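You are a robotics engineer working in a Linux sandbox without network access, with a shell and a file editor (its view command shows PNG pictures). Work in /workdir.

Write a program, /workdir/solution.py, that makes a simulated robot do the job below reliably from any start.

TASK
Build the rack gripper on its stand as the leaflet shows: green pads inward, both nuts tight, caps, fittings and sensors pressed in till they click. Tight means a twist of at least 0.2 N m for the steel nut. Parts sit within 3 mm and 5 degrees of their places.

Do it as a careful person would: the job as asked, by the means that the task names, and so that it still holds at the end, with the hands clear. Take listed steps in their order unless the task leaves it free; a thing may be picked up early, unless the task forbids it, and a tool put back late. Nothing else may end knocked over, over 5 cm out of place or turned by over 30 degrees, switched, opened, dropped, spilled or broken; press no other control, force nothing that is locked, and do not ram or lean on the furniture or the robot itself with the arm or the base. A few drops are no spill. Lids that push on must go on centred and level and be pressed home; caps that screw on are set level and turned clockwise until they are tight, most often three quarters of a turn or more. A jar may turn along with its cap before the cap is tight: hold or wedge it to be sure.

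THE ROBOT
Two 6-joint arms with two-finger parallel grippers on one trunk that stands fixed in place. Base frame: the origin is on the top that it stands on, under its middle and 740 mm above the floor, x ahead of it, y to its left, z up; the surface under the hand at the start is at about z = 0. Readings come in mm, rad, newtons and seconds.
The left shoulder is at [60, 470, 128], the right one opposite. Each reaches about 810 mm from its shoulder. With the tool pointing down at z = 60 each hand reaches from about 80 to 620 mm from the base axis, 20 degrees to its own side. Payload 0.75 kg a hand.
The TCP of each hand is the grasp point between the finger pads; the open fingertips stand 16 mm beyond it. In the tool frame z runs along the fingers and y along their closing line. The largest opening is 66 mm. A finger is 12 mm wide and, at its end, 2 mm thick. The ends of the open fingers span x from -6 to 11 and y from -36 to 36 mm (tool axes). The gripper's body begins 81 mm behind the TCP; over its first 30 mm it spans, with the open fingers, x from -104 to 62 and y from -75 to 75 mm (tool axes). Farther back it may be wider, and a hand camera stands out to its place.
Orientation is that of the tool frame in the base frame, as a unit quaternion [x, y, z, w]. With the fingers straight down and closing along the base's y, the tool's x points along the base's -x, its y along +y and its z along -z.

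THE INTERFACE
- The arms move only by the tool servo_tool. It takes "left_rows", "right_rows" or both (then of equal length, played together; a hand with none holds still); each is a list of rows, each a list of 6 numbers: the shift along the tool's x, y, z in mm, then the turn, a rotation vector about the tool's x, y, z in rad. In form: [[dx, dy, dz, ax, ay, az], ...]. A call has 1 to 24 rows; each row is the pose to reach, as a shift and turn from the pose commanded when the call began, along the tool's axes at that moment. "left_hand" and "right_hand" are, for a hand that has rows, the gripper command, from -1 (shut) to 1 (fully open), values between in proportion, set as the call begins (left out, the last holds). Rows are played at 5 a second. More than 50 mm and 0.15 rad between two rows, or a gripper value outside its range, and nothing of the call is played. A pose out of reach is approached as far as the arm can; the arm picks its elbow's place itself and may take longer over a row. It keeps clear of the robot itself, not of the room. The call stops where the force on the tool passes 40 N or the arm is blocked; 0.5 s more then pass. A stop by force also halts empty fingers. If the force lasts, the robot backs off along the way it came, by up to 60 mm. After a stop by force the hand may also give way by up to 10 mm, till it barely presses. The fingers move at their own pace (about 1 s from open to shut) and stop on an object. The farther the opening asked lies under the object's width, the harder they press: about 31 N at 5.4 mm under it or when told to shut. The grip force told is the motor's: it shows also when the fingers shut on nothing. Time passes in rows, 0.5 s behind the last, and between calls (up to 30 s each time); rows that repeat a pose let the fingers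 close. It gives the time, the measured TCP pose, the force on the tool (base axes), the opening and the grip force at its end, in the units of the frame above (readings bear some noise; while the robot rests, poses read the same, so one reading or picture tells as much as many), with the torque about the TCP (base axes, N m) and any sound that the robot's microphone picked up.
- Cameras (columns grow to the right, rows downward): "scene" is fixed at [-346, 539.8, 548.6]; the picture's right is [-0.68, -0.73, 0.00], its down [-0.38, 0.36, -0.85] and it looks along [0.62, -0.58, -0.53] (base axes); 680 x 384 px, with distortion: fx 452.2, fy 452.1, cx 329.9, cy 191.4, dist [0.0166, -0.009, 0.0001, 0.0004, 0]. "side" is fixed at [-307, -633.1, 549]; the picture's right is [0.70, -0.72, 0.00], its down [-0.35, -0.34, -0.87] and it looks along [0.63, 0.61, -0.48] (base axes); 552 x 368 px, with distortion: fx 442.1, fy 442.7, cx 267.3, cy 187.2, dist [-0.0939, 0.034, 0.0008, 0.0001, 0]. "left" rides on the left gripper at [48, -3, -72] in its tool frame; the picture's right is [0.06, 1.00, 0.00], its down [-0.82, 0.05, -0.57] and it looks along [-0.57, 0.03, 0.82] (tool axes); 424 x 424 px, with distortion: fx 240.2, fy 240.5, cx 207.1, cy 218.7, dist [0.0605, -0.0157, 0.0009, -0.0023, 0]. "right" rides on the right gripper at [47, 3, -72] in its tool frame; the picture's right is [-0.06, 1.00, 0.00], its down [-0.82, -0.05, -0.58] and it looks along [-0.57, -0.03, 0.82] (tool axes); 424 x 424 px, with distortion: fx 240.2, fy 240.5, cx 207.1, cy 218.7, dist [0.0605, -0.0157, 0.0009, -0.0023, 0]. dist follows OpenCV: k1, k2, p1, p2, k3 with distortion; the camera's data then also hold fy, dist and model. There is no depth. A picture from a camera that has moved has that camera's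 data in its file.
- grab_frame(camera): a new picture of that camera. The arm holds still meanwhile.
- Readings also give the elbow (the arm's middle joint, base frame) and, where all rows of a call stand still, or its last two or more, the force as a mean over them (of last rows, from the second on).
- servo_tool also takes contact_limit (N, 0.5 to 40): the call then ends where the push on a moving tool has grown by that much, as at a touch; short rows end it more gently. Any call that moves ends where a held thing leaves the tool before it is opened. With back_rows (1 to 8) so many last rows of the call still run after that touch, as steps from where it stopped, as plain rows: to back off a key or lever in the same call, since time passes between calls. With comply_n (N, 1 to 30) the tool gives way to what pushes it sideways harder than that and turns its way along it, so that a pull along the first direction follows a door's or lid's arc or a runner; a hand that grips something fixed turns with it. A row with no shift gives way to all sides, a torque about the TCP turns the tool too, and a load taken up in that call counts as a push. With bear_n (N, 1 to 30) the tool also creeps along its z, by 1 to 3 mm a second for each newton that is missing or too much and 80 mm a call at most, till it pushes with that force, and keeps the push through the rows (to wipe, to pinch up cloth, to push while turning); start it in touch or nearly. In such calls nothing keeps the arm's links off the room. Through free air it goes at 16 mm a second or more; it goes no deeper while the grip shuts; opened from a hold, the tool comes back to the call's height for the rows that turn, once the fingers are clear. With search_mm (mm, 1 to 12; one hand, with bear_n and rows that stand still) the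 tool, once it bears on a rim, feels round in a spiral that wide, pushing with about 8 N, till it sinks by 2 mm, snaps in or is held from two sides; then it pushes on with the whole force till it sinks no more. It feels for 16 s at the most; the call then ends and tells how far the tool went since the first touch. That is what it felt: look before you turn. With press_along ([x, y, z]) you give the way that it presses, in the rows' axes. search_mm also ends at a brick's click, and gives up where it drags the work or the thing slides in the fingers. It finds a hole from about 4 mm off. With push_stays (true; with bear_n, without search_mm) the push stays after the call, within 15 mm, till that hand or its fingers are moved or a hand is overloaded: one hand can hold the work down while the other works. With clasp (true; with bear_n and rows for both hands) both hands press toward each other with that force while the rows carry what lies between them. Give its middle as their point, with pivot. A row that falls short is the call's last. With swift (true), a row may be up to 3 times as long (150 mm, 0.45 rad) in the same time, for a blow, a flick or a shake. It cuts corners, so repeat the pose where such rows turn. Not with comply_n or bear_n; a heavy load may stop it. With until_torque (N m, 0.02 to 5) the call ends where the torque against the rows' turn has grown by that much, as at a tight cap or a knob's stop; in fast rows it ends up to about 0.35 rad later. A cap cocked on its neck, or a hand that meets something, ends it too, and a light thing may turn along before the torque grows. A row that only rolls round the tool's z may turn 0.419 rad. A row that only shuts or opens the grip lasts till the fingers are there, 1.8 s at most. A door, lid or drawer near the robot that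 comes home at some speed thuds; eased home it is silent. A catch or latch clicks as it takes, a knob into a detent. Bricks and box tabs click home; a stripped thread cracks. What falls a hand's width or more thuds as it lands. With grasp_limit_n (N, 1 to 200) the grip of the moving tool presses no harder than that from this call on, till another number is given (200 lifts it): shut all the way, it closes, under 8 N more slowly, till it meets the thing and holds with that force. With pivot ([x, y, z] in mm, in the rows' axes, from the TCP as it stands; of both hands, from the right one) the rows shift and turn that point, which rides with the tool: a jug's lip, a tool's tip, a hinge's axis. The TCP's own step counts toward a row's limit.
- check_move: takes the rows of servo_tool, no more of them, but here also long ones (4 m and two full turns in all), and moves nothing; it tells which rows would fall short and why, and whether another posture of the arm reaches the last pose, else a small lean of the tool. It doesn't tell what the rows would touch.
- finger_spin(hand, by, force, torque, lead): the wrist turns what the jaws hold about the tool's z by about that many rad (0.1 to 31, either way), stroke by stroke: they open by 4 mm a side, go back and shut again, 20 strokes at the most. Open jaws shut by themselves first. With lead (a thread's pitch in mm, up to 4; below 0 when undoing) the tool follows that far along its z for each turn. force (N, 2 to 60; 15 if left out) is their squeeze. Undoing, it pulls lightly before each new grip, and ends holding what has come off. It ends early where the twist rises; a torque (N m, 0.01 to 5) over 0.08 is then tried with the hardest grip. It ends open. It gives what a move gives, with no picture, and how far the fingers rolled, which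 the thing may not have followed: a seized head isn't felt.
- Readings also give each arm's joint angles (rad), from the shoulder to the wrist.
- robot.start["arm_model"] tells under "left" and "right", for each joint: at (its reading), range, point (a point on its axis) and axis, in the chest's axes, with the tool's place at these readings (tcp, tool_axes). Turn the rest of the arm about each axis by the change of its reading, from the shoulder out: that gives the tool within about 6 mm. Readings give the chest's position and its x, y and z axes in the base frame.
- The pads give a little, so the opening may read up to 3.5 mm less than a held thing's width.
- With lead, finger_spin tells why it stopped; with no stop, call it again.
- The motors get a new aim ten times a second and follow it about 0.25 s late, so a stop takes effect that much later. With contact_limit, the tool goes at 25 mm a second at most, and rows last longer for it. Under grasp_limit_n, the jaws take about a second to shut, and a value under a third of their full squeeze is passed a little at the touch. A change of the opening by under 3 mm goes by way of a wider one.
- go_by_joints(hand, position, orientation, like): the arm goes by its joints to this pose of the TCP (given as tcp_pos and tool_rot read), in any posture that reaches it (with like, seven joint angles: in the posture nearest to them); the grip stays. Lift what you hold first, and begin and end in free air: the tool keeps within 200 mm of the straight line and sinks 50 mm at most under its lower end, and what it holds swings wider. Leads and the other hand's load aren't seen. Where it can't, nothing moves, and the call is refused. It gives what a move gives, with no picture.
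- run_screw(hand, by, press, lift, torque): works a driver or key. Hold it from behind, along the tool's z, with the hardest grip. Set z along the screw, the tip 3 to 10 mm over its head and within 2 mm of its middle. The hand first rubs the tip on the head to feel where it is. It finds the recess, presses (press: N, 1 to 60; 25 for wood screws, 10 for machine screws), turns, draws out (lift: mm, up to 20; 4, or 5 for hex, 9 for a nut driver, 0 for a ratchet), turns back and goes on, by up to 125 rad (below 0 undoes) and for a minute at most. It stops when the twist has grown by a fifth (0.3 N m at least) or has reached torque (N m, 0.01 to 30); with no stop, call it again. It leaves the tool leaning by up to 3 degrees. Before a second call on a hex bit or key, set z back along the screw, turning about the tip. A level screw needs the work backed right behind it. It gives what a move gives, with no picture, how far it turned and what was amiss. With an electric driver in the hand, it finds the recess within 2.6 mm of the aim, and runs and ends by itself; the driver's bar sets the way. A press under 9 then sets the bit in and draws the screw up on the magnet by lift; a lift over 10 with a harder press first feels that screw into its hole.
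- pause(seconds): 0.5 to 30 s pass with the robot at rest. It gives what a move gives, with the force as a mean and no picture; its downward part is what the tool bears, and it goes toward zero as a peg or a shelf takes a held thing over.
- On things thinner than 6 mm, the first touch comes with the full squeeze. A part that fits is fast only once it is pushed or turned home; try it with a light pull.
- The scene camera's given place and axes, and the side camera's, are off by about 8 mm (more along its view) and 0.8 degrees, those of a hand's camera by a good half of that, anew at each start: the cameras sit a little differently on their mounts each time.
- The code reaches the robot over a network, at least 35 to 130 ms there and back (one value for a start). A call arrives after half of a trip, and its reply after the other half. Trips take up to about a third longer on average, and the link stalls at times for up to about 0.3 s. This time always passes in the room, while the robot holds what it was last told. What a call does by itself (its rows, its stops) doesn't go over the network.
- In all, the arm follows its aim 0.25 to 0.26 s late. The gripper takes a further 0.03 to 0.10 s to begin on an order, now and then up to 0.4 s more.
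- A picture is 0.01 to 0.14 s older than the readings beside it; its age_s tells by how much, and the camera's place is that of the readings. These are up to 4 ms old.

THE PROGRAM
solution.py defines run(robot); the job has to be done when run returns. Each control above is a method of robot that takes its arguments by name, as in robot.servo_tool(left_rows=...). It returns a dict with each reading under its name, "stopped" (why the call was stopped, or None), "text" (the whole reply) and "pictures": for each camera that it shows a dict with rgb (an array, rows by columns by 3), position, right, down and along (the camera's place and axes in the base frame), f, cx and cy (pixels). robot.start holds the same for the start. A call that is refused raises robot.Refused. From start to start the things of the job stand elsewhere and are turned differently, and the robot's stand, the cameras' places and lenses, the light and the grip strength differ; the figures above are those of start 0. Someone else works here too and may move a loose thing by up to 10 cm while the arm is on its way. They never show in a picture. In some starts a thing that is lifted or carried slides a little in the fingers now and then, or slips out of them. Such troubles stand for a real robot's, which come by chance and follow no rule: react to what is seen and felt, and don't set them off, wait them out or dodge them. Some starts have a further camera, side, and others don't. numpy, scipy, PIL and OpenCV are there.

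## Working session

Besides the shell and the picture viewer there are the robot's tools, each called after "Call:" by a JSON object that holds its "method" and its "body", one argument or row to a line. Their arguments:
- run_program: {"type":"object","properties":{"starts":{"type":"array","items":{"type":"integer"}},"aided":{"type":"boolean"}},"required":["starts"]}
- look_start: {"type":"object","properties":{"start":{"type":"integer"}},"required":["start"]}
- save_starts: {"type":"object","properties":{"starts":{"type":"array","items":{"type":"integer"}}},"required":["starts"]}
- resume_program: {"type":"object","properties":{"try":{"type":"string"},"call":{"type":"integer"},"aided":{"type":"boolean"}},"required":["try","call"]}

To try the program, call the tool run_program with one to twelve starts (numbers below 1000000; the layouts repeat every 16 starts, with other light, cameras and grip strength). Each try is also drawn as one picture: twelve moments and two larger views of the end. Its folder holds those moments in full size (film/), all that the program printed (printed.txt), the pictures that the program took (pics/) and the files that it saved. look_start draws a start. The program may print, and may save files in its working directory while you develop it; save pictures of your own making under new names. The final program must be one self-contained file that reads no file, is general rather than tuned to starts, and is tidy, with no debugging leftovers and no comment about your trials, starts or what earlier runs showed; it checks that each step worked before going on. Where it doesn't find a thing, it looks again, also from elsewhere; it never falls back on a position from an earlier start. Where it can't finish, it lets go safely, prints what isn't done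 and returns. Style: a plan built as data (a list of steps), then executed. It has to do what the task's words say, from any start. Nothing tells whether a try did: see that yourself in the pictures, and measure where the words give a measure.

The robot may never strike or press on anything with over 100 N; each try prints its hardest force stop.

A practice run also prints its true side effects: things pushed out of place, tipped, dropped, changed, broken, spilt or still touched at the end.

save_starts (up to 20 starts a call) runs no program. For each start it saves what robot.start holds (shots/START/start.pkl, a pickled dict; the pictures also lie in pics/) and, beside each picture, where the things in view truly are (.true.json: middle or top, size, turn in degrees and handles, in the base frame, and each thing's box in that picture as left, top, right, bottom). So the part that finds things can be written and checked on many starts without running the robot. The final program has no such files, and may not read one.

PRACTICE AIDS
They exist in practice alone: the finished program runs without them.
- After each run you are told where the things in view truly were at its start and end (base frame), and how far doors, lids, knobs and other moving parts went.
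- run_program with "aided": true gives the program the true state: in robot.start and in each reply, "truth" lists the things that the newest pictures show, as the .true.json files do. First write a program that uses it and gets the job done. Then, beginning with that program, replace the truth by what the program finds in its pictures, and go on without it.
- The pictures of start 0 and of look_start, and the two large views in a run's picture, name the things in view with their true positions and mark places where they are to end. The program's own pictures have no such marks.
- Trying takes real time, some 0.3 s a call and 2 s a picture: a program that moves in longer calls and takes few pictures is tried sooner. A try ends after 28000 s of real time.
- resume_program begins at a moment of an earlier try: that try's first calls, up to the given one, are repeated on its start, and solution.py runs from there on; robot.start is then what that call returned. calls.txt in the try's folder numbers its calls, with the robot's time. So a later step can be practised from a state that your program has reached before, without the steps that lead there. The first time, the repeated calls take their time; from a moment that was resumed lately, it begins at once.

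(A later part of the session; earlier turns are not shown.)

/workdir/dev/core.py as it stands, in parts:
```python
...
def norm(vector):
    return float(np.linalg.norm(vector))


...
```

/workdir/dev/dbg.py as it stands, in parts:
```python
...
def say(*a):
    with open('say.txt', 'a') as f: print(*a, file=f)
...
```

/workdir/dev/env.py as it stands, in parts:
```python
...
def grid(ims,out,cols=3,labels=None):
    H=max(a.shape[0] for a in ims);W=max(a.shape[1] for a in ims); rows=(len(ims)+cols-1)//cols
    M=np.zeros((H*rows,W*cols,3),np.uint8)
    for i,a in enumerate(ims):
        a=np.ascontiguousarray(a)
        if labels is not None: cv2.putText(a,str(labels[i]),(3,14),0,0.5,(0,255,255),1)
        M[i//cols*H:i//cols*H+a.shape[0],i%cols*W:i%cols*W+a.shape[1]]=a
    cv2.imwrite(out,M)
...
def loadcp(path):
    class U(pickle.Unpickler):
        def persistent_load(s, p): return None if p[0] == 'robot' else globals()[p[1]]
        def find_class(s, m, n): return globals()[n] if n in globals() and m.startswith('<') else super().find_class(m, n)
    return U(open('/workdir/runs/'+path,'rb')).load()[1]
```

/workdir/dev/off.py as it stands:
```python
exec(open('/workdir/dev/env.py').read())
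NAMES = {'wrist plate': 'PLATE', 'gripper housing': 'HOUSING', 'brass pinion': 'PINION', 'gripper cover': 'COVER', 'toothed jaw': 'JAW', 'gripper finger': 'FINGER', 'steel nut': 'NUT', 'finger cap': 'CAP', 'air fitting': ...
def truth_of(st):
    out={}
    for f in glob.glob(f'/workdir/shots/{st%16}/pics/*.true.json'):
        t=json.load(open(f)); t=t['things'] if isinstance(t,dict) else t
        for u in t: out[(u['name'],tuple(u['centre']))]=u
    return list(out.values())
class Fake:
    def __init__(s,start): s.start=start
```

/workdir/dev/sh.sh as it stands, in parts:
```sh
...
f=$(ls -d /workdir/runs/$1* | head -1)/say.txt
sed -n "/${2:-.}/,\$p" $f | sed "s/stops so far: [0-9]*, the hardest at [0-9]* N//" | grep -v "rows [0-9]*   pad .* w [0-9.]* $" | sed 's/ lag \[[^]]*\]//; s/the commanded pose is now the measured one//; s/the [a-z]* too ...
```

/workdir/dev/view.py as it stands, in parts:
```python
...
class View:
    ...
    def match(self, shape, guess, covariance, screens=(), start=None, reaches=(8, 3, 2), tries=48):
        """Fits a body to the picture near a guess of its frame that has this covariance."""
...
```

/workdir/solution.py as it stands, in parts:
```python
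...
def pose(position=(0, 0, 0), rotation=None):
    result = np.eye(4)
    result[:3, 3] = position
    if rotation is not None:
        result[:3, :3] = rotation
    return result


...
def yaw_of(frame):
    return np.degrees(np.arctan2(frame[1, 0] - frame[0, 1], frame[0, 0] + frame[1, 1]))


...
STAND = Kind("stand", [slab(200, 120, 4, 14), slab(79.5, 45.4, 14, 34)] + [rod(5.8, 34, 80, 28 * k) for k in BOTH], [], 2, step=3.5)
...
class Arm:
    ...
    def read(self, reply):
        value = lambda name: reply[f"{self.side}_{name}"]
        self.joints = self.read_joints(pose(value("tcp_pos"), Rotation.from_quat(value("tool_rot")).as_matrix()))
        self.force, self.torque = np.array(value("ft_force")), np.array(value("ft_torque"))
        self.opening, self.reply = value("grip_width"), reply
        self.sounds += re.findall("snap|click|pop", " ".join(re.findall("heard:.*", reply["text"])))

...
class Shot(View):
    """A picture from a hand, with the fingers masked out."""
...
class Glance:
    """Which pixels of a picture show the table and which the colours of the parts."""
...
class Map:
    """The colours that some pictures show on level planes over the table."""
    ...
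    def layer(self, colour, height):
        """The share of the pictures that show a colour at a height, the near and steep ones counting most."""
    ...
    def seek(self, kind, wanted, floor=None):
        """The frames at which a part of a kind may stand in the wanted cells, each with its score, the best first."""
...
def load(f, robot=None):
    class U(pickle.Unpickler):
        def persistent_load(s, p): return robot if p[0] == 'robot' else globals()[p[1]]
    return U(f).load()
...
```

View /workdir/v/o.png

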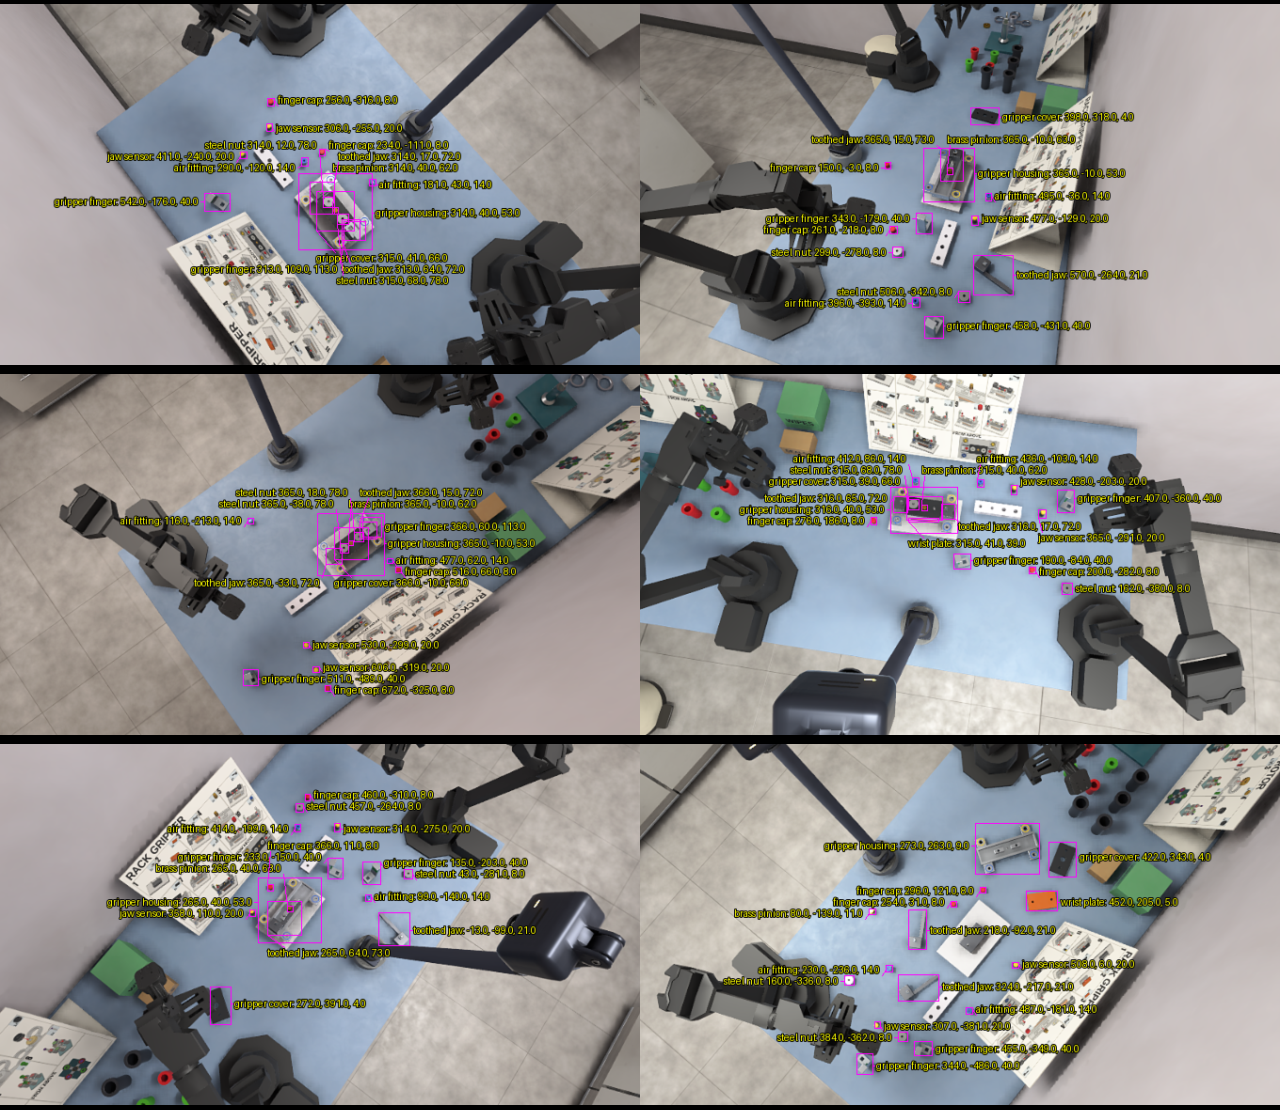

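```bash
cd /workdir/dev; cat t9.py; grep -l check_move ../runs/*/calls.txt | head -3; grep "^found" ../runs/027_start115/say.txt | head -20; ls ../runs/027_start115; python3 t9.py 027_start115; cat fake.py mk.sh
```

```text
exec(open('/workdir/dev/off.py').read())
def report(run,show=False):
    b=loadcp(sorted(glob.glob(f'/workdir/runs/{run}/cp_*.pkl'),key=lambda p:int(p.split('_')[-1][:-4]))[0][14:]); m=Map(b.glances); st=int(run.split('start')[1]); b.loose=[]
    T=truth_of(st); t=time.time(); res=[]
    for kind,n in KIT.items():
        f=candidates(b,m,kind); res.append((kind,n,f))
        for _,fr in f[:n]: b.loose.append(Thing(kind)); b.loose[-1].frame=fr
    near=lambda kind,fr: min([u for u in T if globals()[NAMES[u['name']]] is kind],key=lambda u:norm(fr[:2,3]-u['centre'][:2]))
    sh=np.median([fr[:2,3]-near(k,fr)['centre'][:2] for k,n,f in res for _,fr in f[:n]],0); out=[]
    for kind,n,f in res:
        o=kind.name[:3]
        for s,fr in f[:n]:
            u=near(kind,fr); e=norm(fr[:2,3]-u['centre'][:2]-sh); dy=wrap(yaw_of(fr)-u['yaw'],360/kind.repeats) if kind.repeats else 0
            o+=f' {s*100:.0f}'+'^'*int(fr[2,3]>0)+(f'[BAD {e:.0f} {dy:.0f} @{fr[0,3]:.0f},{fr[1,3]:.0f}]' if e>12 or abs(dy)>10 else '')
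        out.append(o+(f'/{f[n][0]*100:.0f}' if len(f)>n else '/-' if len(f)==n else ' MISSING'))
    print(st,f'{time.time()-t:.1f}s',sh.round(),'|'.join(out),flush=True); H=m.clutter(b.bodies())
    hull=cv2.resize(cv2.applyColorMap(np.uint8((H.gaps==0).sum(2)*17),cv2.COLORMAP_JET)[::-1,::-1],None,fx=3,fy=3,interpolation=0)
    if show: grid([cv2.cvtColor(np.uint8(255*m.layer(c,h)).T[::-1,::-1].copy(),cv2.COLOR_GRAY2BGR) for c,h in [('table',0),('plain',10)]]+[hull],'/workdir/v/o.png',3)
for r in sys.argv[1:]: report(r,len(sys.argv)==2)
../runs/004_start0/calls.txt
found cover 0.71 [434. 374.   0.] 108.0
found sensor 0.71 [ 296. -380.    0.] 0.0
found sensor 0.37 [490.  -4.   0.] 0.0
found pinion 0.42 [  74. -152.    0.] 0.0
found cap 0.53 [246.  22.   0.] 0.0
found cap 0.36 [312. 144.   0.] 0.0
found fitting 0.74 [ 474. -182.    0.] 0.0
found fitting 0.53 [ 218. -242.    0.] 0.0
found jaw 0.6 [ 308.86 -217.72    0.  ] -102.00000000000003
found jaw 0.53 [ 402. -225.    0.] -90.00000000000001
found nut 0.84 [ 150. -344.    0.] 0.0
found nut 0.72 [ 372. -358.    0.] 0.0
found finger 0.7 [ 336.85 -479.46    0.  ] -12.000000000000032
found finger 0.66 [ 447.04 -342.73    0.  ] -174.00000000000003
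found cover 0.73 [434. 358.   0.] 108.0
found sensor 0.61 [ 306. -388.    0.] 0.0
found sensor 0.39 [  88. -148.    0.] 0.0
found pinion 0.26 [518.   8.   0.] 0.0
found cap 0.41 [304. 134.   0.] 0.0
found cap 0.37 [270.  22.   0.] 0.0
calls.txt
cp_110.pkl
cp_111.pkl
cp_219.pkl
film
film.png
log.pkl
pics
printed.txt
say.txt
solution.py
115 7.9s [-9. -1.] hou MISSING|wri MISSING|cov 71[BAD 38 1 @434,374]/34|sen 71 37[BAD 13 0 @490,-4]/28|pin 42[BAD 13 0 @74,-152]/25|cap 53 36[BAD 35 0 @312,144]/35|fit 74 53/-|jaw 60 53[BAD 87 15 @402,-225]/51|nut 84 72/56|fin 70 66[BAD 7 -11 @447,-343]/65
# kinematic dry run of the motion code against a checkpoint: catches plain coding errors
exec(open('/workdir/dev/off.py').read())
b=loadcp('026_start109/cp_1025.pkl')
class R:
    Refused=KeyError
    def __getattr__(s,n): return lambda **k: None
for a in b.arms:
    def play(rows,opening=None,a=a,**o):
        for k in range(0,len(rows),24):
            F=[a.read_pose(q) for q in [a.aim]+list(rows[k:k+24])]; d=np.array([difference(x,y) for x,y in zip(F,F[1:])])
            print('  rows',len(d),np.linalg.norm(d[:,:3],axis=1).max().round(1),np.linalg.norm(d[:,3:],axis=1).max().round(3)); a.aim=rows[k:k+24][-1]
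        a.joints=a.aim.copy(); return True
    a.play=play; a.adrift=False
a=b.arms[1]; print(b.room_to_open(a,b.built['right cap'])); a.rise(50); b.move(a,pose((400,-300,100),tool_down(30))); b.park(a); b.park(a)
#!/bin/sh
cd /workdir/dev; out=/workdir/solution.py; : > $out
for f in "$@"; do cat $f.py >> $out; done; python3 -m py_compile $out && wc -l $out
```

View /workdir/v/o.png

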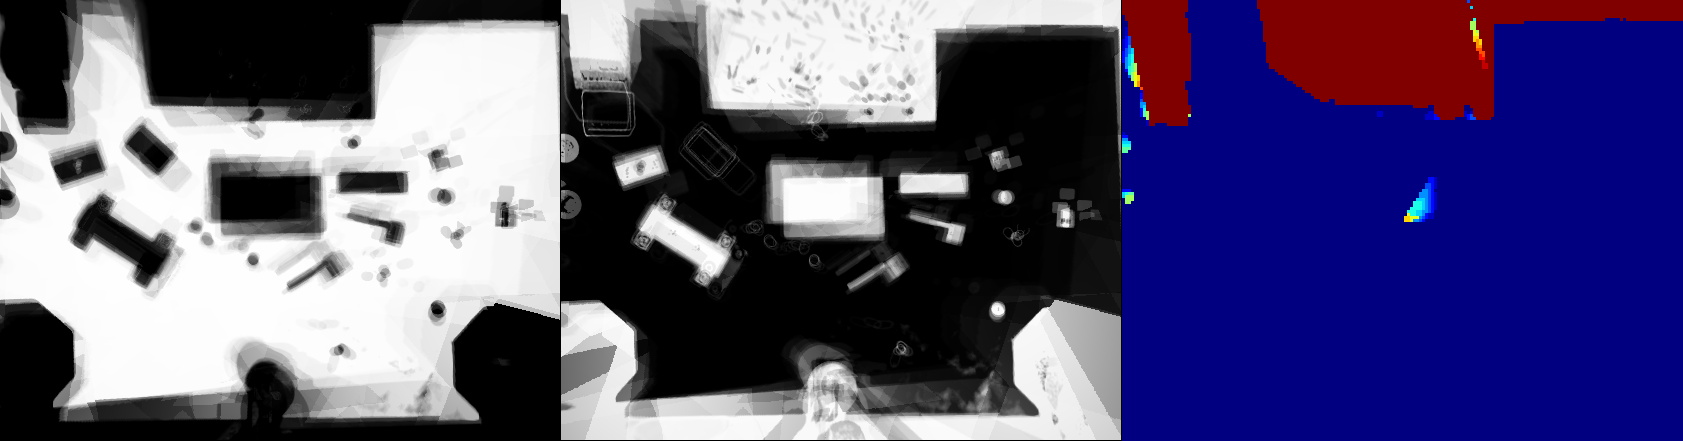

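```bash
cd /workdir/dev; grep -E "^stand|see stand" ../runs/027_start115/say.txt | head -24 | cut -c1-120; echo; grep -E "^stand|see stand" ../runs/027_start116/say.txt | head -12 | cut -c1-120; grep -h "^stand" ../runs/027_start1*/say.txt | cut -c1-100; grep -A3 check_move ../runs/004_start0/calls.txt | head -12; grep -h -i "check" ../runs/004_start0/printed.txt ../runs/004_start0/say.txt | head -8 | cut -c1-600
```

```text
stand 0.26584744124673637 530 [411.51  25.72  27.24] 179.6414688194876
stand 0.4563295622846683 405 [256.16 294.87 -14.58] 56.571999806856745
   4 see stand 0.46 n407 [  0.7   0.  -16. ] [-1.8  4.7  0. ]
   7 see stand 0.14 n421 [-20.4 -15.8   1.9] [-1.2  2.6 -0.1]
   10 see stand 0.25 n345 [21.  11.5 -8.9] [ 1.7 -2.7 -1.1]
   13 see stand 0.20 n302 [ 21.3 -30.   -0.8] [-0.2 -1.2 -0.4]
   16 see stand 0.13 n454 [ 21.9 -18.2   0.9] [-0.3 -1.  -0.6]
   19 see stand 0.17 n347 [ -9.8 -24.8  -0.8] [-0.6  2.2  0.1]
   22 see stand 0.61 n260 [1.1 0.6 1.6] [ 0.6 -0.1 -0. ]
   28 see stand 0.66 n123 [-2.2  9.4 -2.2] [ 1.7  0.1 -0.1]
   31 see stand 0.50 n48 [-22.1  14.5  -2.1] [ 0.9  1.5 -0.4]
   34 see stand 0.10 n486 [ 1.6  1.1 -3. ] [ 0.3 -0.1 -0. ]
   38 see stand 0.23 n374 [ 6.8 -3.6 -1.8] [-0.3 -0.8 -0.4]
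   41 see stand 0.29 n148 [-0.4 -8.2  0.4] [-0.7  0.  -0.2]
   47 see stand 0.08 n393 [ -2.7 -10.1   6.6] [-1.1  0.3 -0.3]
   50 see stand 0.82 n47 [ 1.  -8.6  2.3] [-0.9  0.1 -0.6]
   54 see stand 0.03 n30 [-6.3 -7.  -8.3] [-0.1  0.9 -1.7]
   57 see stand 0.30 n281 [-11.9 -12.  -63.7] [-2.7  3.7 -0.6]
   64 see stand 0.29 n527 [-23.1   6.3 -18.6] [ 1.6  3.3 -0.9]
   71 see stand 0.28 n508 [-29.9  16.  -16.3] [3.7 4.1 0.3]
   107 see stand 0.27 n527 [-24.1 -10.2 -41.6] [ 1.8  4.7 -0.7]
   115 see stand 0.13 n428 [-2.5 -6.5  3.3] [-0.6  0.5  0.1]
   118 see stand 0.15 n368 [ 4.3 -5.1  0.9] [-0.5 -0.6 -0.3]
   121 see stand 0.15 n371 [ 4.2 10.6 -4.4] [ 1.4 -0.5 -0.2]

stand 0.26681093097892866 458 [338.02   7.65  32.67] 179.9624105895856
stand 0.11380604088389148 455 [264.1  -60.1   -2.09] 30.081777198645387
stand 0.23076951453282654 490 [538.01  75.63  18.64] 80.51736138821786
stand 0.07723928646533232 320 [540.14 361.43  -7.81] 52.176081755634854
stand 0.30157535526618173 522 [539.56  73.33  30.36] 78.6086359751155
stand 0.30980878802837625 313 [312.57 198.06  20.08] 34.03550081930445
stand 0.2586406331909273 492 [646.93 420.12  10.64] 93.13508512473172
stand 0.14901437828371783 470 [523.71 446.73  -7.39] 19.312835680753796
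stand 0.2273861330762501 435 [561.26 429.41 -44.41] 92.34690945192663
stand 0.21735616836677546 511 [569.58 156.2   26.41] 6.645235262059435
stand 0.22863764964847066 528 [ 70.62 262.05  22.04] 69.38754993108356
stand 0.25515473977993663 339 [304.57 195.07  17.76] 34.348569875505326
stand 0.6786801220428438 470 [306.3   21.36  -0.91] 87.84760795519144
stand 0.7051111511211919 470 [311.67  34.19   7.36] 89.29740404737632
stand 0.26584744124673637 530 [411.51  25.72  27.24] 179.6414688194876
stand 0.4563295622846683 405 [256.16 294.87 -14.58] 56.571999806856745
stand 0.26681093097892866 458 [338.02   7.65  32.67] 179.9624105895856
stand 0.11380604088389148 455 [264.1  -60.1   -2.09] 30.081777198645387
stand 0.23076951453282654 490 [538.01  75.63  18.64] 80.51736138821786
stand 0.07723928646533232 320 [540.14 361.43  -7.81] 52.176081755634854
stand 0.30157535526618173 522 [539.56  73.33  30.36] 78.6086359751155
stand 0.30980878802837625 313 [312.57 198.06  20.08] 34.03550081930445
stand 0.2586406331909273 492 [646.93 420.12  10.64] 93.13508512473172
stand 0.14901437828371783 470 [523.71 446.73  -7.39] 19.312835680753796
stand 0.2273861330762501 435 [561.26 429.41 -44.41] 92.34690945192663
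stand 0.21735616836677546 511 [569.58 156.2   26.41] 6.645235262059435
stand 0.22863764964847066 528 [ 70.62 262.05  22.04] 69.38754993108356
stand 0.25515473977993663 339 [304.57 195.07  17.76] 34.348569875505326
stand 0.45669856360075745 484 [305.39 -27.16   3.83] 91.99445654014659
stand 0.6595049490223732 488 [306.93  46.41  -4.67] 89.44374281621023
stand 0.7658562243469194 434 [258.05  33.94  -0.77] 89.60172890375424
stand 0.2718264934940651 519 [401.28   9.45  25.34] 178.35709685270535
stand 0.3236328079237586 309 [205.33 180.11 -16.49] 89.10571056099414
stand 0.5780820403244249 342 [366.89 -19.72   0.39] 88.31605156894561
stand 0.18251196881248097 473 [365.42 101.86 -17.21] -179.45455725176265
stand 0.2687485566525635 530 [363.23  42.97 -14.21] 5.809635991121942
stand 0.6276459004649647 439 [394.27 -10.28  -4.72] 95.98015874316148
stand 0.6516839008660601 471 [329.81  48.55  -1.44] 93.05282471812997
stand 0.7750734190616427 436 [260.15  42.41  -0.75] 92.50741067116374
stand 0.6702621097528108 476 [301.62  42.02  -4.26] 87.13722590403901
stand 0.2664326589803392 530 [413.81  19.06  46.76] 179.68266633601624
stand 0.25584772943831663 530 [370.97  18.61 -20.76] -0.13806695261930815
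stand 0.5920678911011141 377 [385.35 -11.02  -6.94] 89.5816658841408
20 14.4 s check_movegrep: ../runs/004_start0/say.txt: No such file or directory
```

```bash
cd /workdir/dev; cat > t12.py <<'E'
exec(open('/workdir/dev/off.py').read())
def first_pics(run,count):
    out=[]
    with open(f'/workdir/runs/{run}/log.pkl','rb') as f:
        while len(out)<count:
            e=pickle.load(f)
            if e['tag']=='pic': out.append(e)
    return out
if __name__=='__main__':
  ims=[]
  for s in (115,116,121,124):
    run=f'027_start{s}'; e=first_pics(run,1)[0]
    b=loadcp(sorted(glob.glob(f'/workdir/runs/{run}/cp_*.pkl'),key=lambda p:int(p.split('_')[-1][:-4]))[0][14:]); a=b.arms[0]
    a.base,a.offsets,a.joints,a.opening,a.mount=pose(a.shoulder),np.zeros(6),e['q'],e['opening'],e['mount']
    sh=Shot(a,e['pic']); m=Map([Glance(sh)])
    print(s,[(round(sc,2),fr[:2,3].round(),round(yaw_of(fr))) for sc,fr in m.seek(STAND,True)])
    ims.append(np.uint8(sh.rgb.clip(0,255))[::-1,::-1,::-1])
    for c,h in (('plain',14),('table',14)): ims.append(cv2.cvtColor(np.uint8(255*m.layer(c,h)).T[::-1,::-1][50:400,100:460].copy(),cv2.COLOR_GRAY2BGR))
  grid(ims,'/workdir/v/o.png',3)
E
python3 t12.py; grep -rh "check_move\|check" ../runs/004_start0/solution.py | head -5; tail -5 ../runs/004_start0/printed.txt | cut -c1-700
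```

```text
115 [(0.68, array([386.,  26.]), 174), (0.59, array([290., 262.]), 54), (0.39, array([594., 150.]), 30), (0.37, array([382., -46.]), 6)]
116 [(0.69, array([290.,  30.]), 174), (0.5, array([298., -50.]), 36), (0.39, array([282., 186.]), 30), (0.39, array([478., 130.]), 12)]
121 [(0.93, array([326.,  50.]), 96), (0.34, array([526.,  10.]), 0), (0.33, array([510.,  90.]), 102), (0.32, array([550., -90.]), 150)]
124 [(0.7, array([394.,  14.]), 174), (0.39, array([578., 142.]), 0), (0.37, array([438., 138.]), 174), (0.37, array([206., 150.]), 102)]
    print(robot.check_move(right_rows=[[0, 400, 0, 0, 0, 0]]))
wrist 505.6704271964338
75 -45 [ 503.1 -126.3   80.5] (array([ -4.1, -64.8,   2.8]), array([0.4, 0.1, 0.2])) [ -8.9 -10.    1. ] 13.0
wrist 547.7227254894358
75 10 [503.7 -70.2  78.8] (array([ -3.5, -63.7,   1.1]), array([ 0.1, -0. ,  0.3])) [ -8.3 -11.    0.8] 14.2
{'stopped': None, 'text': 'right hand would fall short: row 1 (row 1: joint 2 at its end (1 is at the shoulder); short by 234.0 mm and 0.0 rad; no clear posture reaches the last pose from here)', 'right hand would fall short': 'row 1 (row 1: joint 2 at its end (1 is at the shoulder); short by 234.0 mm and 0.0 rad; no clear posture reaches the last pose from here)', 'pictures': {}}
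```

View /workdir/v/o.png

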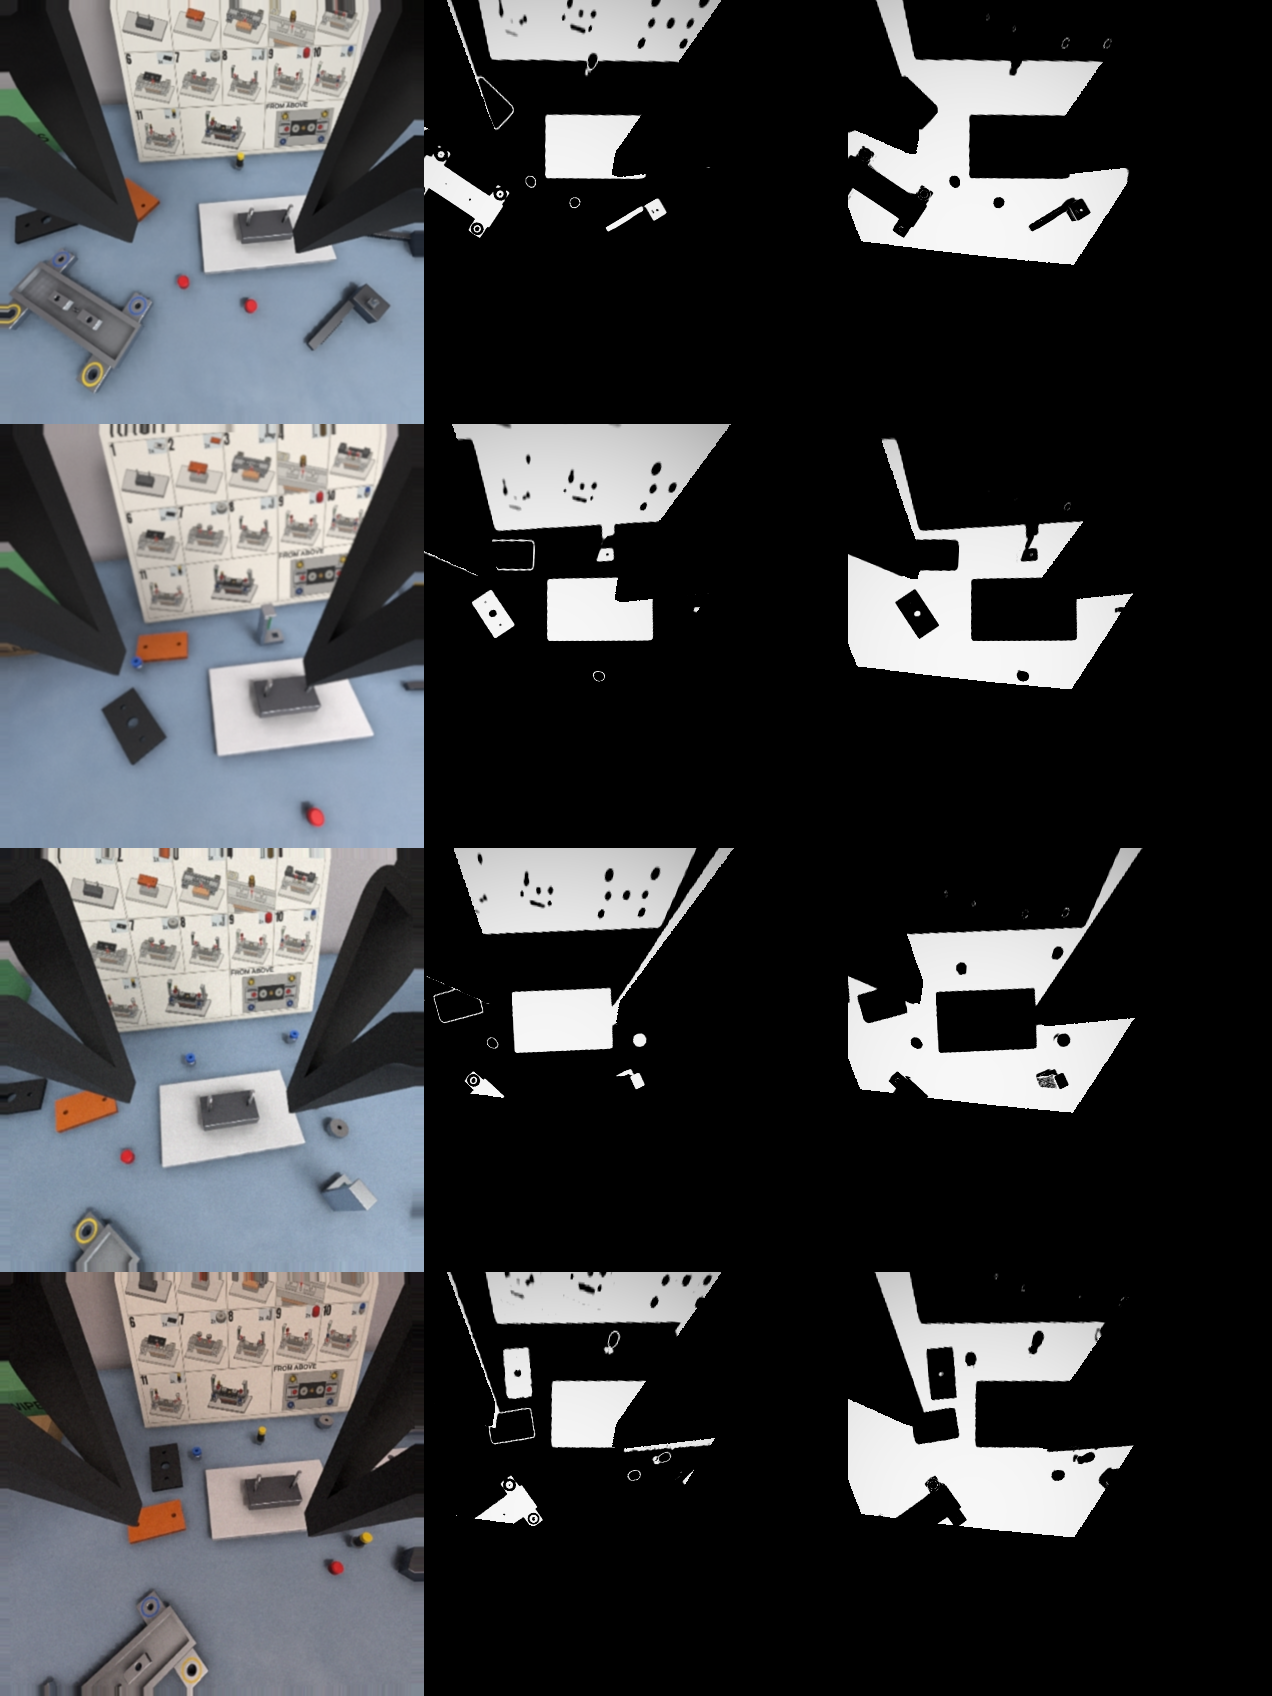

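```bash
cd /workdir/runs; python3 - <<'E'
import re,glob,collections,numpy as np
H=collections.defaultdict(dict); C=collections.defaultdict(list)
for f in sorted(glob.glob('027_start*/say.txt')):
    L=open(f).read().split('\n')
    for i,l in enumerate(L):
        m=re.match(r' +(\d+) see (.*?) held( wide)? ([\d.]+) n(\d+)',l)
        if m: k=(f[9:12],int(m[1])); H[m[2]][k]=max(H[m[2]].get(k,(0,0)),(float(m[4]),int(m[5])))
        if 'CHECK' in l:
            j=i-1; s=[]
            while 'check' not in L[j]: s.append(L[j]); j-=1
            m=[re.match(r' +(\d+) see (.*?)( wide)? ([\d.]+) n(\d+)',x) for x in s]; m=[x for x in m if x]
            step=[x for x in L[:i] if x.startswith('####')][-1].split()[-1]
            m=[x for x in m if x[2].endswith(step)]
            v=np.array(re.findall(r'-?[\d.]+',l),float)
            C[step].append((max([float(x[4]) for x in m],default=0),min([int(x[5]) for x in m],default=0),np.hypot(*v[:2]),v[2],np.linalg.norm(v[3:])))
for k,d in H.items():
    v=sorted((s,n,key) for key,(s,n) in d.items()); print(k,len(v),'pct',np.percentile([x[0] for x in v],[5,25,50]).round(2),'nmin',min(x[1] for x in v),[(s,a,b) for s,n,(a,b) in v[:6]])
for k,v in C.items():
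    v=np.array(v); print('CHECK',k,len(v),'score',np.sort(v[:,0])[:3],'n',v[:,1].min(),'xy',np.sort(v[:,2])[-2:].round(1),'z',np.sort(v[:,3])[[0,1,-2,-1]].round(1),'deg',np.sort(v[:,4])[-2:].round(1))
E
for s in 113 114 123; do awk '/^#####/{st=$0} /push at/&&st~/press/{print FILENAME, st, prev} {prev=$0}' 027_start$s/say.txt | sed 's/.say.txt #####//; s/027_start//; s/ rows.*bear_n.: / /; s/ lag .* w / w /; s/the [a-z]* tool went since the first touch//; s/stopped in row.*//; s/press in the//' | cut -c1-150; done
```

```text
wrist plate 35 pct [0.78 0.8  0.83] nmin 123 [(0.75, '113', 127), (0.77, '113', 135), (0.78, '121', 136), (0.79, '124', 131), (0.79, '124', 134), (0.79, '122', 149)]
housing 45 pct [0.57 0.63 0.66] nmin 640 [(0.09, '118', 188), (0.2, '118', 192), (0.57, '124', 202), (0.58, '124', 191), (0.59, '124', 187), (0.59, '121', 183)]
pinion 49 pct [0.41 0.47 0.5 ] nmin 66 [(0.37, '119', 272), (0.41, '119', 275), (0.41, '119', 286), (0.42, '123', 235), (0.43, '119', 297), (0.43, '121', 245)]
jaw 82 pct [0.43 0.49 0.51] nmin 111 [(0.38, '118', 444), (0.38, '121', 324), (0.4, '116', 339), (0.4, '121', 320), (0.43, '116', 332), (0.43, '123', 381)]
cover 40 pct [0.62 0.67 0.7 ] nmin 152 [(0.59, '121', 397), (0.61, '124', 433), (0.62, '117', 397), (0.62, '121', 375), (0.62, '121', 386), (0.64, '124', 458)]
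nut 79 pct [0.34 0.46 0.53] nmin 126 [(0.27, '124', 531), (0.32, '117', 648), (0.33, '121', 467), (0.33, '116', 576), (0.34, '117', 466), (0.36, '116', 430)]
finger 44 pct [0.54 0.6  0.64] nmin 150 [(0.16, '124', 816), (0.19, '124', 812), (0.54, '117', 814), (0.57, '117', 817), (0.57, '117', 821), (0.57, '116', 851)]
cap 51 pct [0.29 0.43 0.56] nmin 41 [(0.23, '114', 1018), (0.24, '114', 982), (0.28, '114', 986), (0.29, '114', 1011), (0.3, '114', 1007), (0.31, '114', 1029)]
fitting 59 pct [0.51 0.6  0.64] nmin 94 [(0.13, '123', 1338), (0.14, '123', 1334), (0.19, '123', 1350), (0.55, '114', 1275), (0.56, '114', 1279), (0.58, '123', 1251)]
sensor 20 pct [0.58 0.66 0.68] nmin 76 [(0.52, '113', 1263), (0.58, '113', 1267), (0.6, '113', 1271), (0.63, '123', 295), (0.66, '113', 1301), (0.66, '113', 1305)]
CHECK plate 11 score [0.74 0.74 0.76] n 124.0 xy [0.5 0.6] z [0.2 0.2 0.3 0.3] deg [0.3 0.4]
CHECK housing 11 score [0.62 0.64 0.64] n 713.0 xy [0.7 1.1] z [0.8 0.8 0.9 1. ] deg [0.2 0.3]
CHECK pinion 11 score [0.4  0.49 0.51] n 110.0 xy [1.2 2.4] z [-1.5 -0.   0.1  0.1] deg [3. 7.]
CHECK jaw 19 score [0.53 0.55 0.56] n 205.0 xy [1.  1.1] z [-3.1 -0.4  0.   0. ] deg [0.8 1.5]
CHECK cover 8 score [0.65 0.71 0.73] n 166.0 xy [0.9 1. ] z [0.4 0.4 0.6 0.7] deg [0.3 0.3]
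CHECK nut 15 score [0.58 0.59 0.59] n 170.0 xy [0.9 1. ] z [5.  5.  5.5 5.6] deg [0.3 0.3]
CHECK finger 9 score [0.69 0.7  0.72] n 206.0 xy [0.8 3.2] z [-0.6 -0.2  0.1  0.4] deg [1. 1.]
CHECK cap 7 score [0.72 0.76 0.77] n 75.0 xy [1.1 1.3] z [-0.4 -0.3 -0.  -0. ] deg [0.3 0.4]
CHECK fitting 5 score [0.62 0.62 0.63] n 178.0 xy [0.7 0.7] z [-0.4 -0.4 -0.1 -0.1] deg [0.1 0.1]
CHECK sensor 2 score [0.56 0.64] n 208.0 xy [0.3 0.5] z [-0. -0. -0. -0.] deg [0.1 0.2]
113  left cap  934 l 22, 'search_mm': 3} pad [315.9 108.5  91.9] w 14.4 : [-0.3, 2.1, -8.8] | heard: snap | 
113  right cap  982 r 22, 'search_mm': 3} pad [318.9 -15.2  90. ] w 14.7 : [-0.9, -3.9, -9.1] | heard: snap | 
113  left fitting  1048 l 22, 'search_mm': 3} pad [275.8 115.1  63.2] w 15.2 : [1.0, 0.3, -6.9] | 
113  left fitting  1049 l 28} pad [276.1 115.1  63. ] w 15.4 
113  left fitting  1063 l 22, 'search_mm': 3} pad [275.8 114.9  63.2] w 15.2 : [0.0, -0.1, -5.2] | 
113  left fitting  1064 l 28} pad [275.9 114.9  62.9] w 15.4 
113  left fitting  1078 l 22, 'search_mm': 3} pad [276.1 114.7  63.4] w 15.2 : [1.9, 0.5, -7.2] | 
113  left fitting  1079 l 28} pad [276.2 114.7  63.1] w 15.4 
113  left fitting  1137 l 22, 'search_mm': 3} pad [276.  115.3  63.3] w 15.2 : [0.5, 0.0, -0.3] | 
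113  left fitting  1138 l 28} pad [276.2 115.2  63. ] w 15.4 heard: snap
113  right fitting  1196 r 22, 'search_mm': 3} pad [278.  -24.9  63.5] w 15.5 : [0.0, -0.1, -0.4] | 
113  right fitting  1197 r 28} pad [278.4 -24.7  63.6] w 15.7 heard: snap
113  left sensor  1276 l 22, 'search_mm': 3} pad [358.2 116.9  68.4] w 11.5 : [-0.5, 1.1, -11.3] | heard: snap | 
113  right sensor  1336 r 22, 'search_mm': 3} pad [360.6 -23.   68.9] w 11.5 : [0.5, -0.3, -0.8] | heard: snap | 
114  left cap  977 l 22, 'search_mm': 3} pad [317.4  93.2  91.1] w 14.5 : [2.2, -9.3, -10.5] | 
114  left cap  991 l 22, 'search_mm': 3} pad [312.2  99.9  92. ] w 14.5 : [-2.0, -1.6, -0.8]
114  left cap  1038 l 22, 'search_mm': 3} pad [314.   94.8  92.4] w 14.5 : [0.9, -6.6, -0.9]
114  left cap  1097 l 22, 'search_mm': 3} pad [312.3 104.9 100.6] w 14.5 : [0.2, 4.4, -5.8] | 
114  left cap  1098 l 28} pad [314.  105.6  92.9] w 14.5 
114  left cap  1123 l 22, 'search_mm': 3} pad [313.3  98.   92.3] w 14.5 : [1.1, -1.7, -9.1] | 
114  left cap  1124 l 28} pad [313.9  96.6  88.9] w 14.5 heard: snap
114  right cap  1165 r 22, 'search_mm': 3} pad [312.8 -26.2  98.9] w 14.5 : [-1.4, -2.3, -8.5] | heard: snap | 
114  left fitting  1284 l 22, 'search_mm': 3} pad [271.1 111.8  63. ] w 15.4 : [0.5, 0.5, -1.1] | heard: snap | 
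114  right fitting  1331 r 22, 'search_mm': 3} pad [272.1 -29.   62.7] w 15.4 : [0.2, -1.4, 0.1]
114  right fitting  1332 r 28} pad [272.8 -28.7  62.5] w 15.4 
114  right fitting  1346 r 22, 'search_mm': 3} pad [271.7 -28.8  63.1] w 15.4 : [0.2, -2.7, -6.6] | 
114  right fitting  1347 r 28} pad [272.  -27.9  63.4] w 15.4 
114  right fitting  1372 r 22, 'search_mm': 3} pad [271.2 -29.   63. ] w 15.4 : [-1.6, -0.8, 0.2]
114  right fitting  1373 r 28} pad [271.3 -28.1  63.2] w 15.4 stops so far: 1, the hardest at 42 N | 
114  right fitting  1422 l 22, 'search_mm': 3} pad [272.2 -28.9  62.6] w 15.4 : [-0.2, 0.1, -0.7] | stops so far: 1, the hardest at 42 N | 
114  right fitting  1423 l 28} pad [272.4 -29.   62.5] w 15.6 heard: snap | stops so far: 1, the hardest at 42 N
123  left cap  846 l 22, 'search_mm': 3} pad [317.3 101.4  90.7] w 14.2 : [-2.2, 3.6, -9.0] | heard: snap | 
123  left cap  945 l 22, 'search_mm': 3} pad [323.5  95.8  93. ] w 14.0 : [3.5, -3.1, -7.1] | 
123  left cap  959 l 22, 'search_mm': 3} pad [319.8 103.3  90.5] w 14.0 : [1.0, 0.0, -0.3]
123  left cap  960 l 28} pad [319.8 103.2  90.4] w 14.0 
123  left cap  974 l 22, 'search_mm': 3} pad [318.9 101.2  84.3] w 13.9 : [-0.3, -1.0, -6.0] | heard: snap | 
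123  right cap  1118 l 22, 'search_mm': 3} pad [318.6 -23.   91.3] w 14.6 : [0.5, -1.6, -0.8] | heard: snap | 
123  left fitting  1241 l 22, 'search_mm': 3} pad [278.4 109.8  63.6] w 15.4 : [0.3, -0.2, -0.2] | 
123  left fitting  1242 l 28} pad [278.5 109.6  63.4] w 15.4 
123  left fitting  1256 l 22, 'search_mm': 3} pad [278.6 109.6  64. ] w 15.4 : [0.5, -0.3, -0.1] | 
123  left fitting  1257 l 28} pad [278.7 109.4  63.6] w 15.4 heard: snap
123  right fitting  1314 r 22, 'search_mm': 3} pad [276.9 -30.6  63.3] w 15.4 : [-1.0, -1.2, 0.0]
123  right fitting  1315 r 28} pad [277.5 -29.6  63.1] w 15.4 
123  right fitting  1329 r 22, 'search_mm': 3} pad [280.3 -28.5  63.9] w 15.4 : [4.5, -0.1, -6.9] | 
123  right fitting  1343 r 22, 'search_mm': 3} pad [276.1 -29.6  63.5] w 15.4 : [0.4, -0.1, -1.5]
123  right fitting  1344 r 28} pad [275.6 -29.6  63.5] w 15.4 
```

```bash
cd /workdir/dev; sed -n '/press in the left cap/,/TROUBLE/p' ../runs/027_start114/say.txt | grep -v "see stand\|see housing" | awk '/^ *9(6[3-9]|7[0-9]|8[0-6]) |^[a-z]/' | cut -c1-140 | sed 's/ lag \[[^]]*\]//' | head -34; python3 sv.py 027_start114 968 972 982 986 -g
```

```text
way True left 8.932509637729916 lean 19.999999999999993 yaw 89.03143025537885 [  72. -174.    0.] [313.91 106.15  82.36]
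pick miss [1.05 0.48 0.89]
   964 see cap held 0.74 n52 [ 2.3  0.3 -1.1] [ 0.3 -2.  -0. ]
 966 l rows 38   pad [316.2 104.5 132.1] F [  6.1 -10.6   3.2] w 14.7 
   968 see cap held 0.65 n53 [ 0.1  0.  -0.1] [ 0.  -0.4 -0. ]
   968 see cap held wide 0.66 n52 [ 0.2  0.  -0.1] [ 0.  -0.5 -0. ]
   968 see finger 0.69 n167 [-0.5 -0.1  2.2] [-0.4 -0.2 -0.4]
 969 l rows 2   pad [314.4 102.5 122.4] F [  6.1 -10.1   3.3] w 14.7 
 970 l rows 2   pad [314.1 103.1 118.8] F [ 7.4 -9.7  2.9] w 14.7 
   972 see cap held 0.70 n53 [ 0.1  0.1 -0.1] [-0.1 -0.  -0. ]
   972 see finger 0.72 n142 [-0.2 -0.1  1. ] [ 0.2 -0.2 -0.3]
 973 l rows 2   pad [314.3 103.  115.9] F [  4.8 -10.5   2. ] w 14.7 
 974 l rows 2   pad [314.8 103.8 113.3] F [ 4.3 -8.3  3.3] w 14.7 
 975 l rows 2   pad [313.3 104.1 108.9] F [ 4.6 -9.2  3.2] w 14.7 
 976 l rows 2   pad [313.7 103.6 108.3] F [ 5.3 -9.5  2.9] w 14.7 
align miss [0.65 0.99 0.4 ]
 977 l rows 3  {'bear_n': 22, 'search_mm': 3} pad [317.4  93.2  91.1] F [-1.1  0.6  2.6] w 14.5 the left tool went since t
push at -4.8 [12.14  4.75  4.69]
 979 l rows 5   pad [315.6  93.9 117. ] F [ 0.2  1.  -6.6] w 14.5 
 980 l rows 12   pad [311.6 105.4 131.5] F [  5.6 -10.9   2.4] w 14.5 
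   982 see cap held 0.10 n54 [-0.3  0.  -0.5] [0. 0. 0.]
   982 see cap held wide 0.24 n46 [-2.8  0.  12.1] [ 0.  -0.1 -0. ]
   982 see finger 0.70 n150 [0.8 0.4 0.4] [-0.   0.1  0.3]
 983 l rows 3   pad [312.1 105.8 121.5] F [ 4.8 -8.5  3.3] w 14.5 
 984 l rows 2   pad [313.7 105.7 121.1] F [-0.5 -1.3  0.8] w 14.5 
   986 see cap held 0.08 n52 [-0.2 -0.1 -0.4] [-0.  0. -0.]
   986 see cap held wide 0.28 n48 [-0.4  0.3  2. ] [-0.  -0.2  0. ]
   986 see finger 0.71 n135 [0.  0.1 0.4] [ 0.1 -0.3  0.1]
align miss [0.56 3.67 0.46]
push at -4.1 [5.37 4.12 2.36]
align miss [0.53 4.38 0.54]
align miss [2.77 1.23 0.59]
align miss [1.09 4.07 0.38]
align miss [0.29 0.35 0.22]
```

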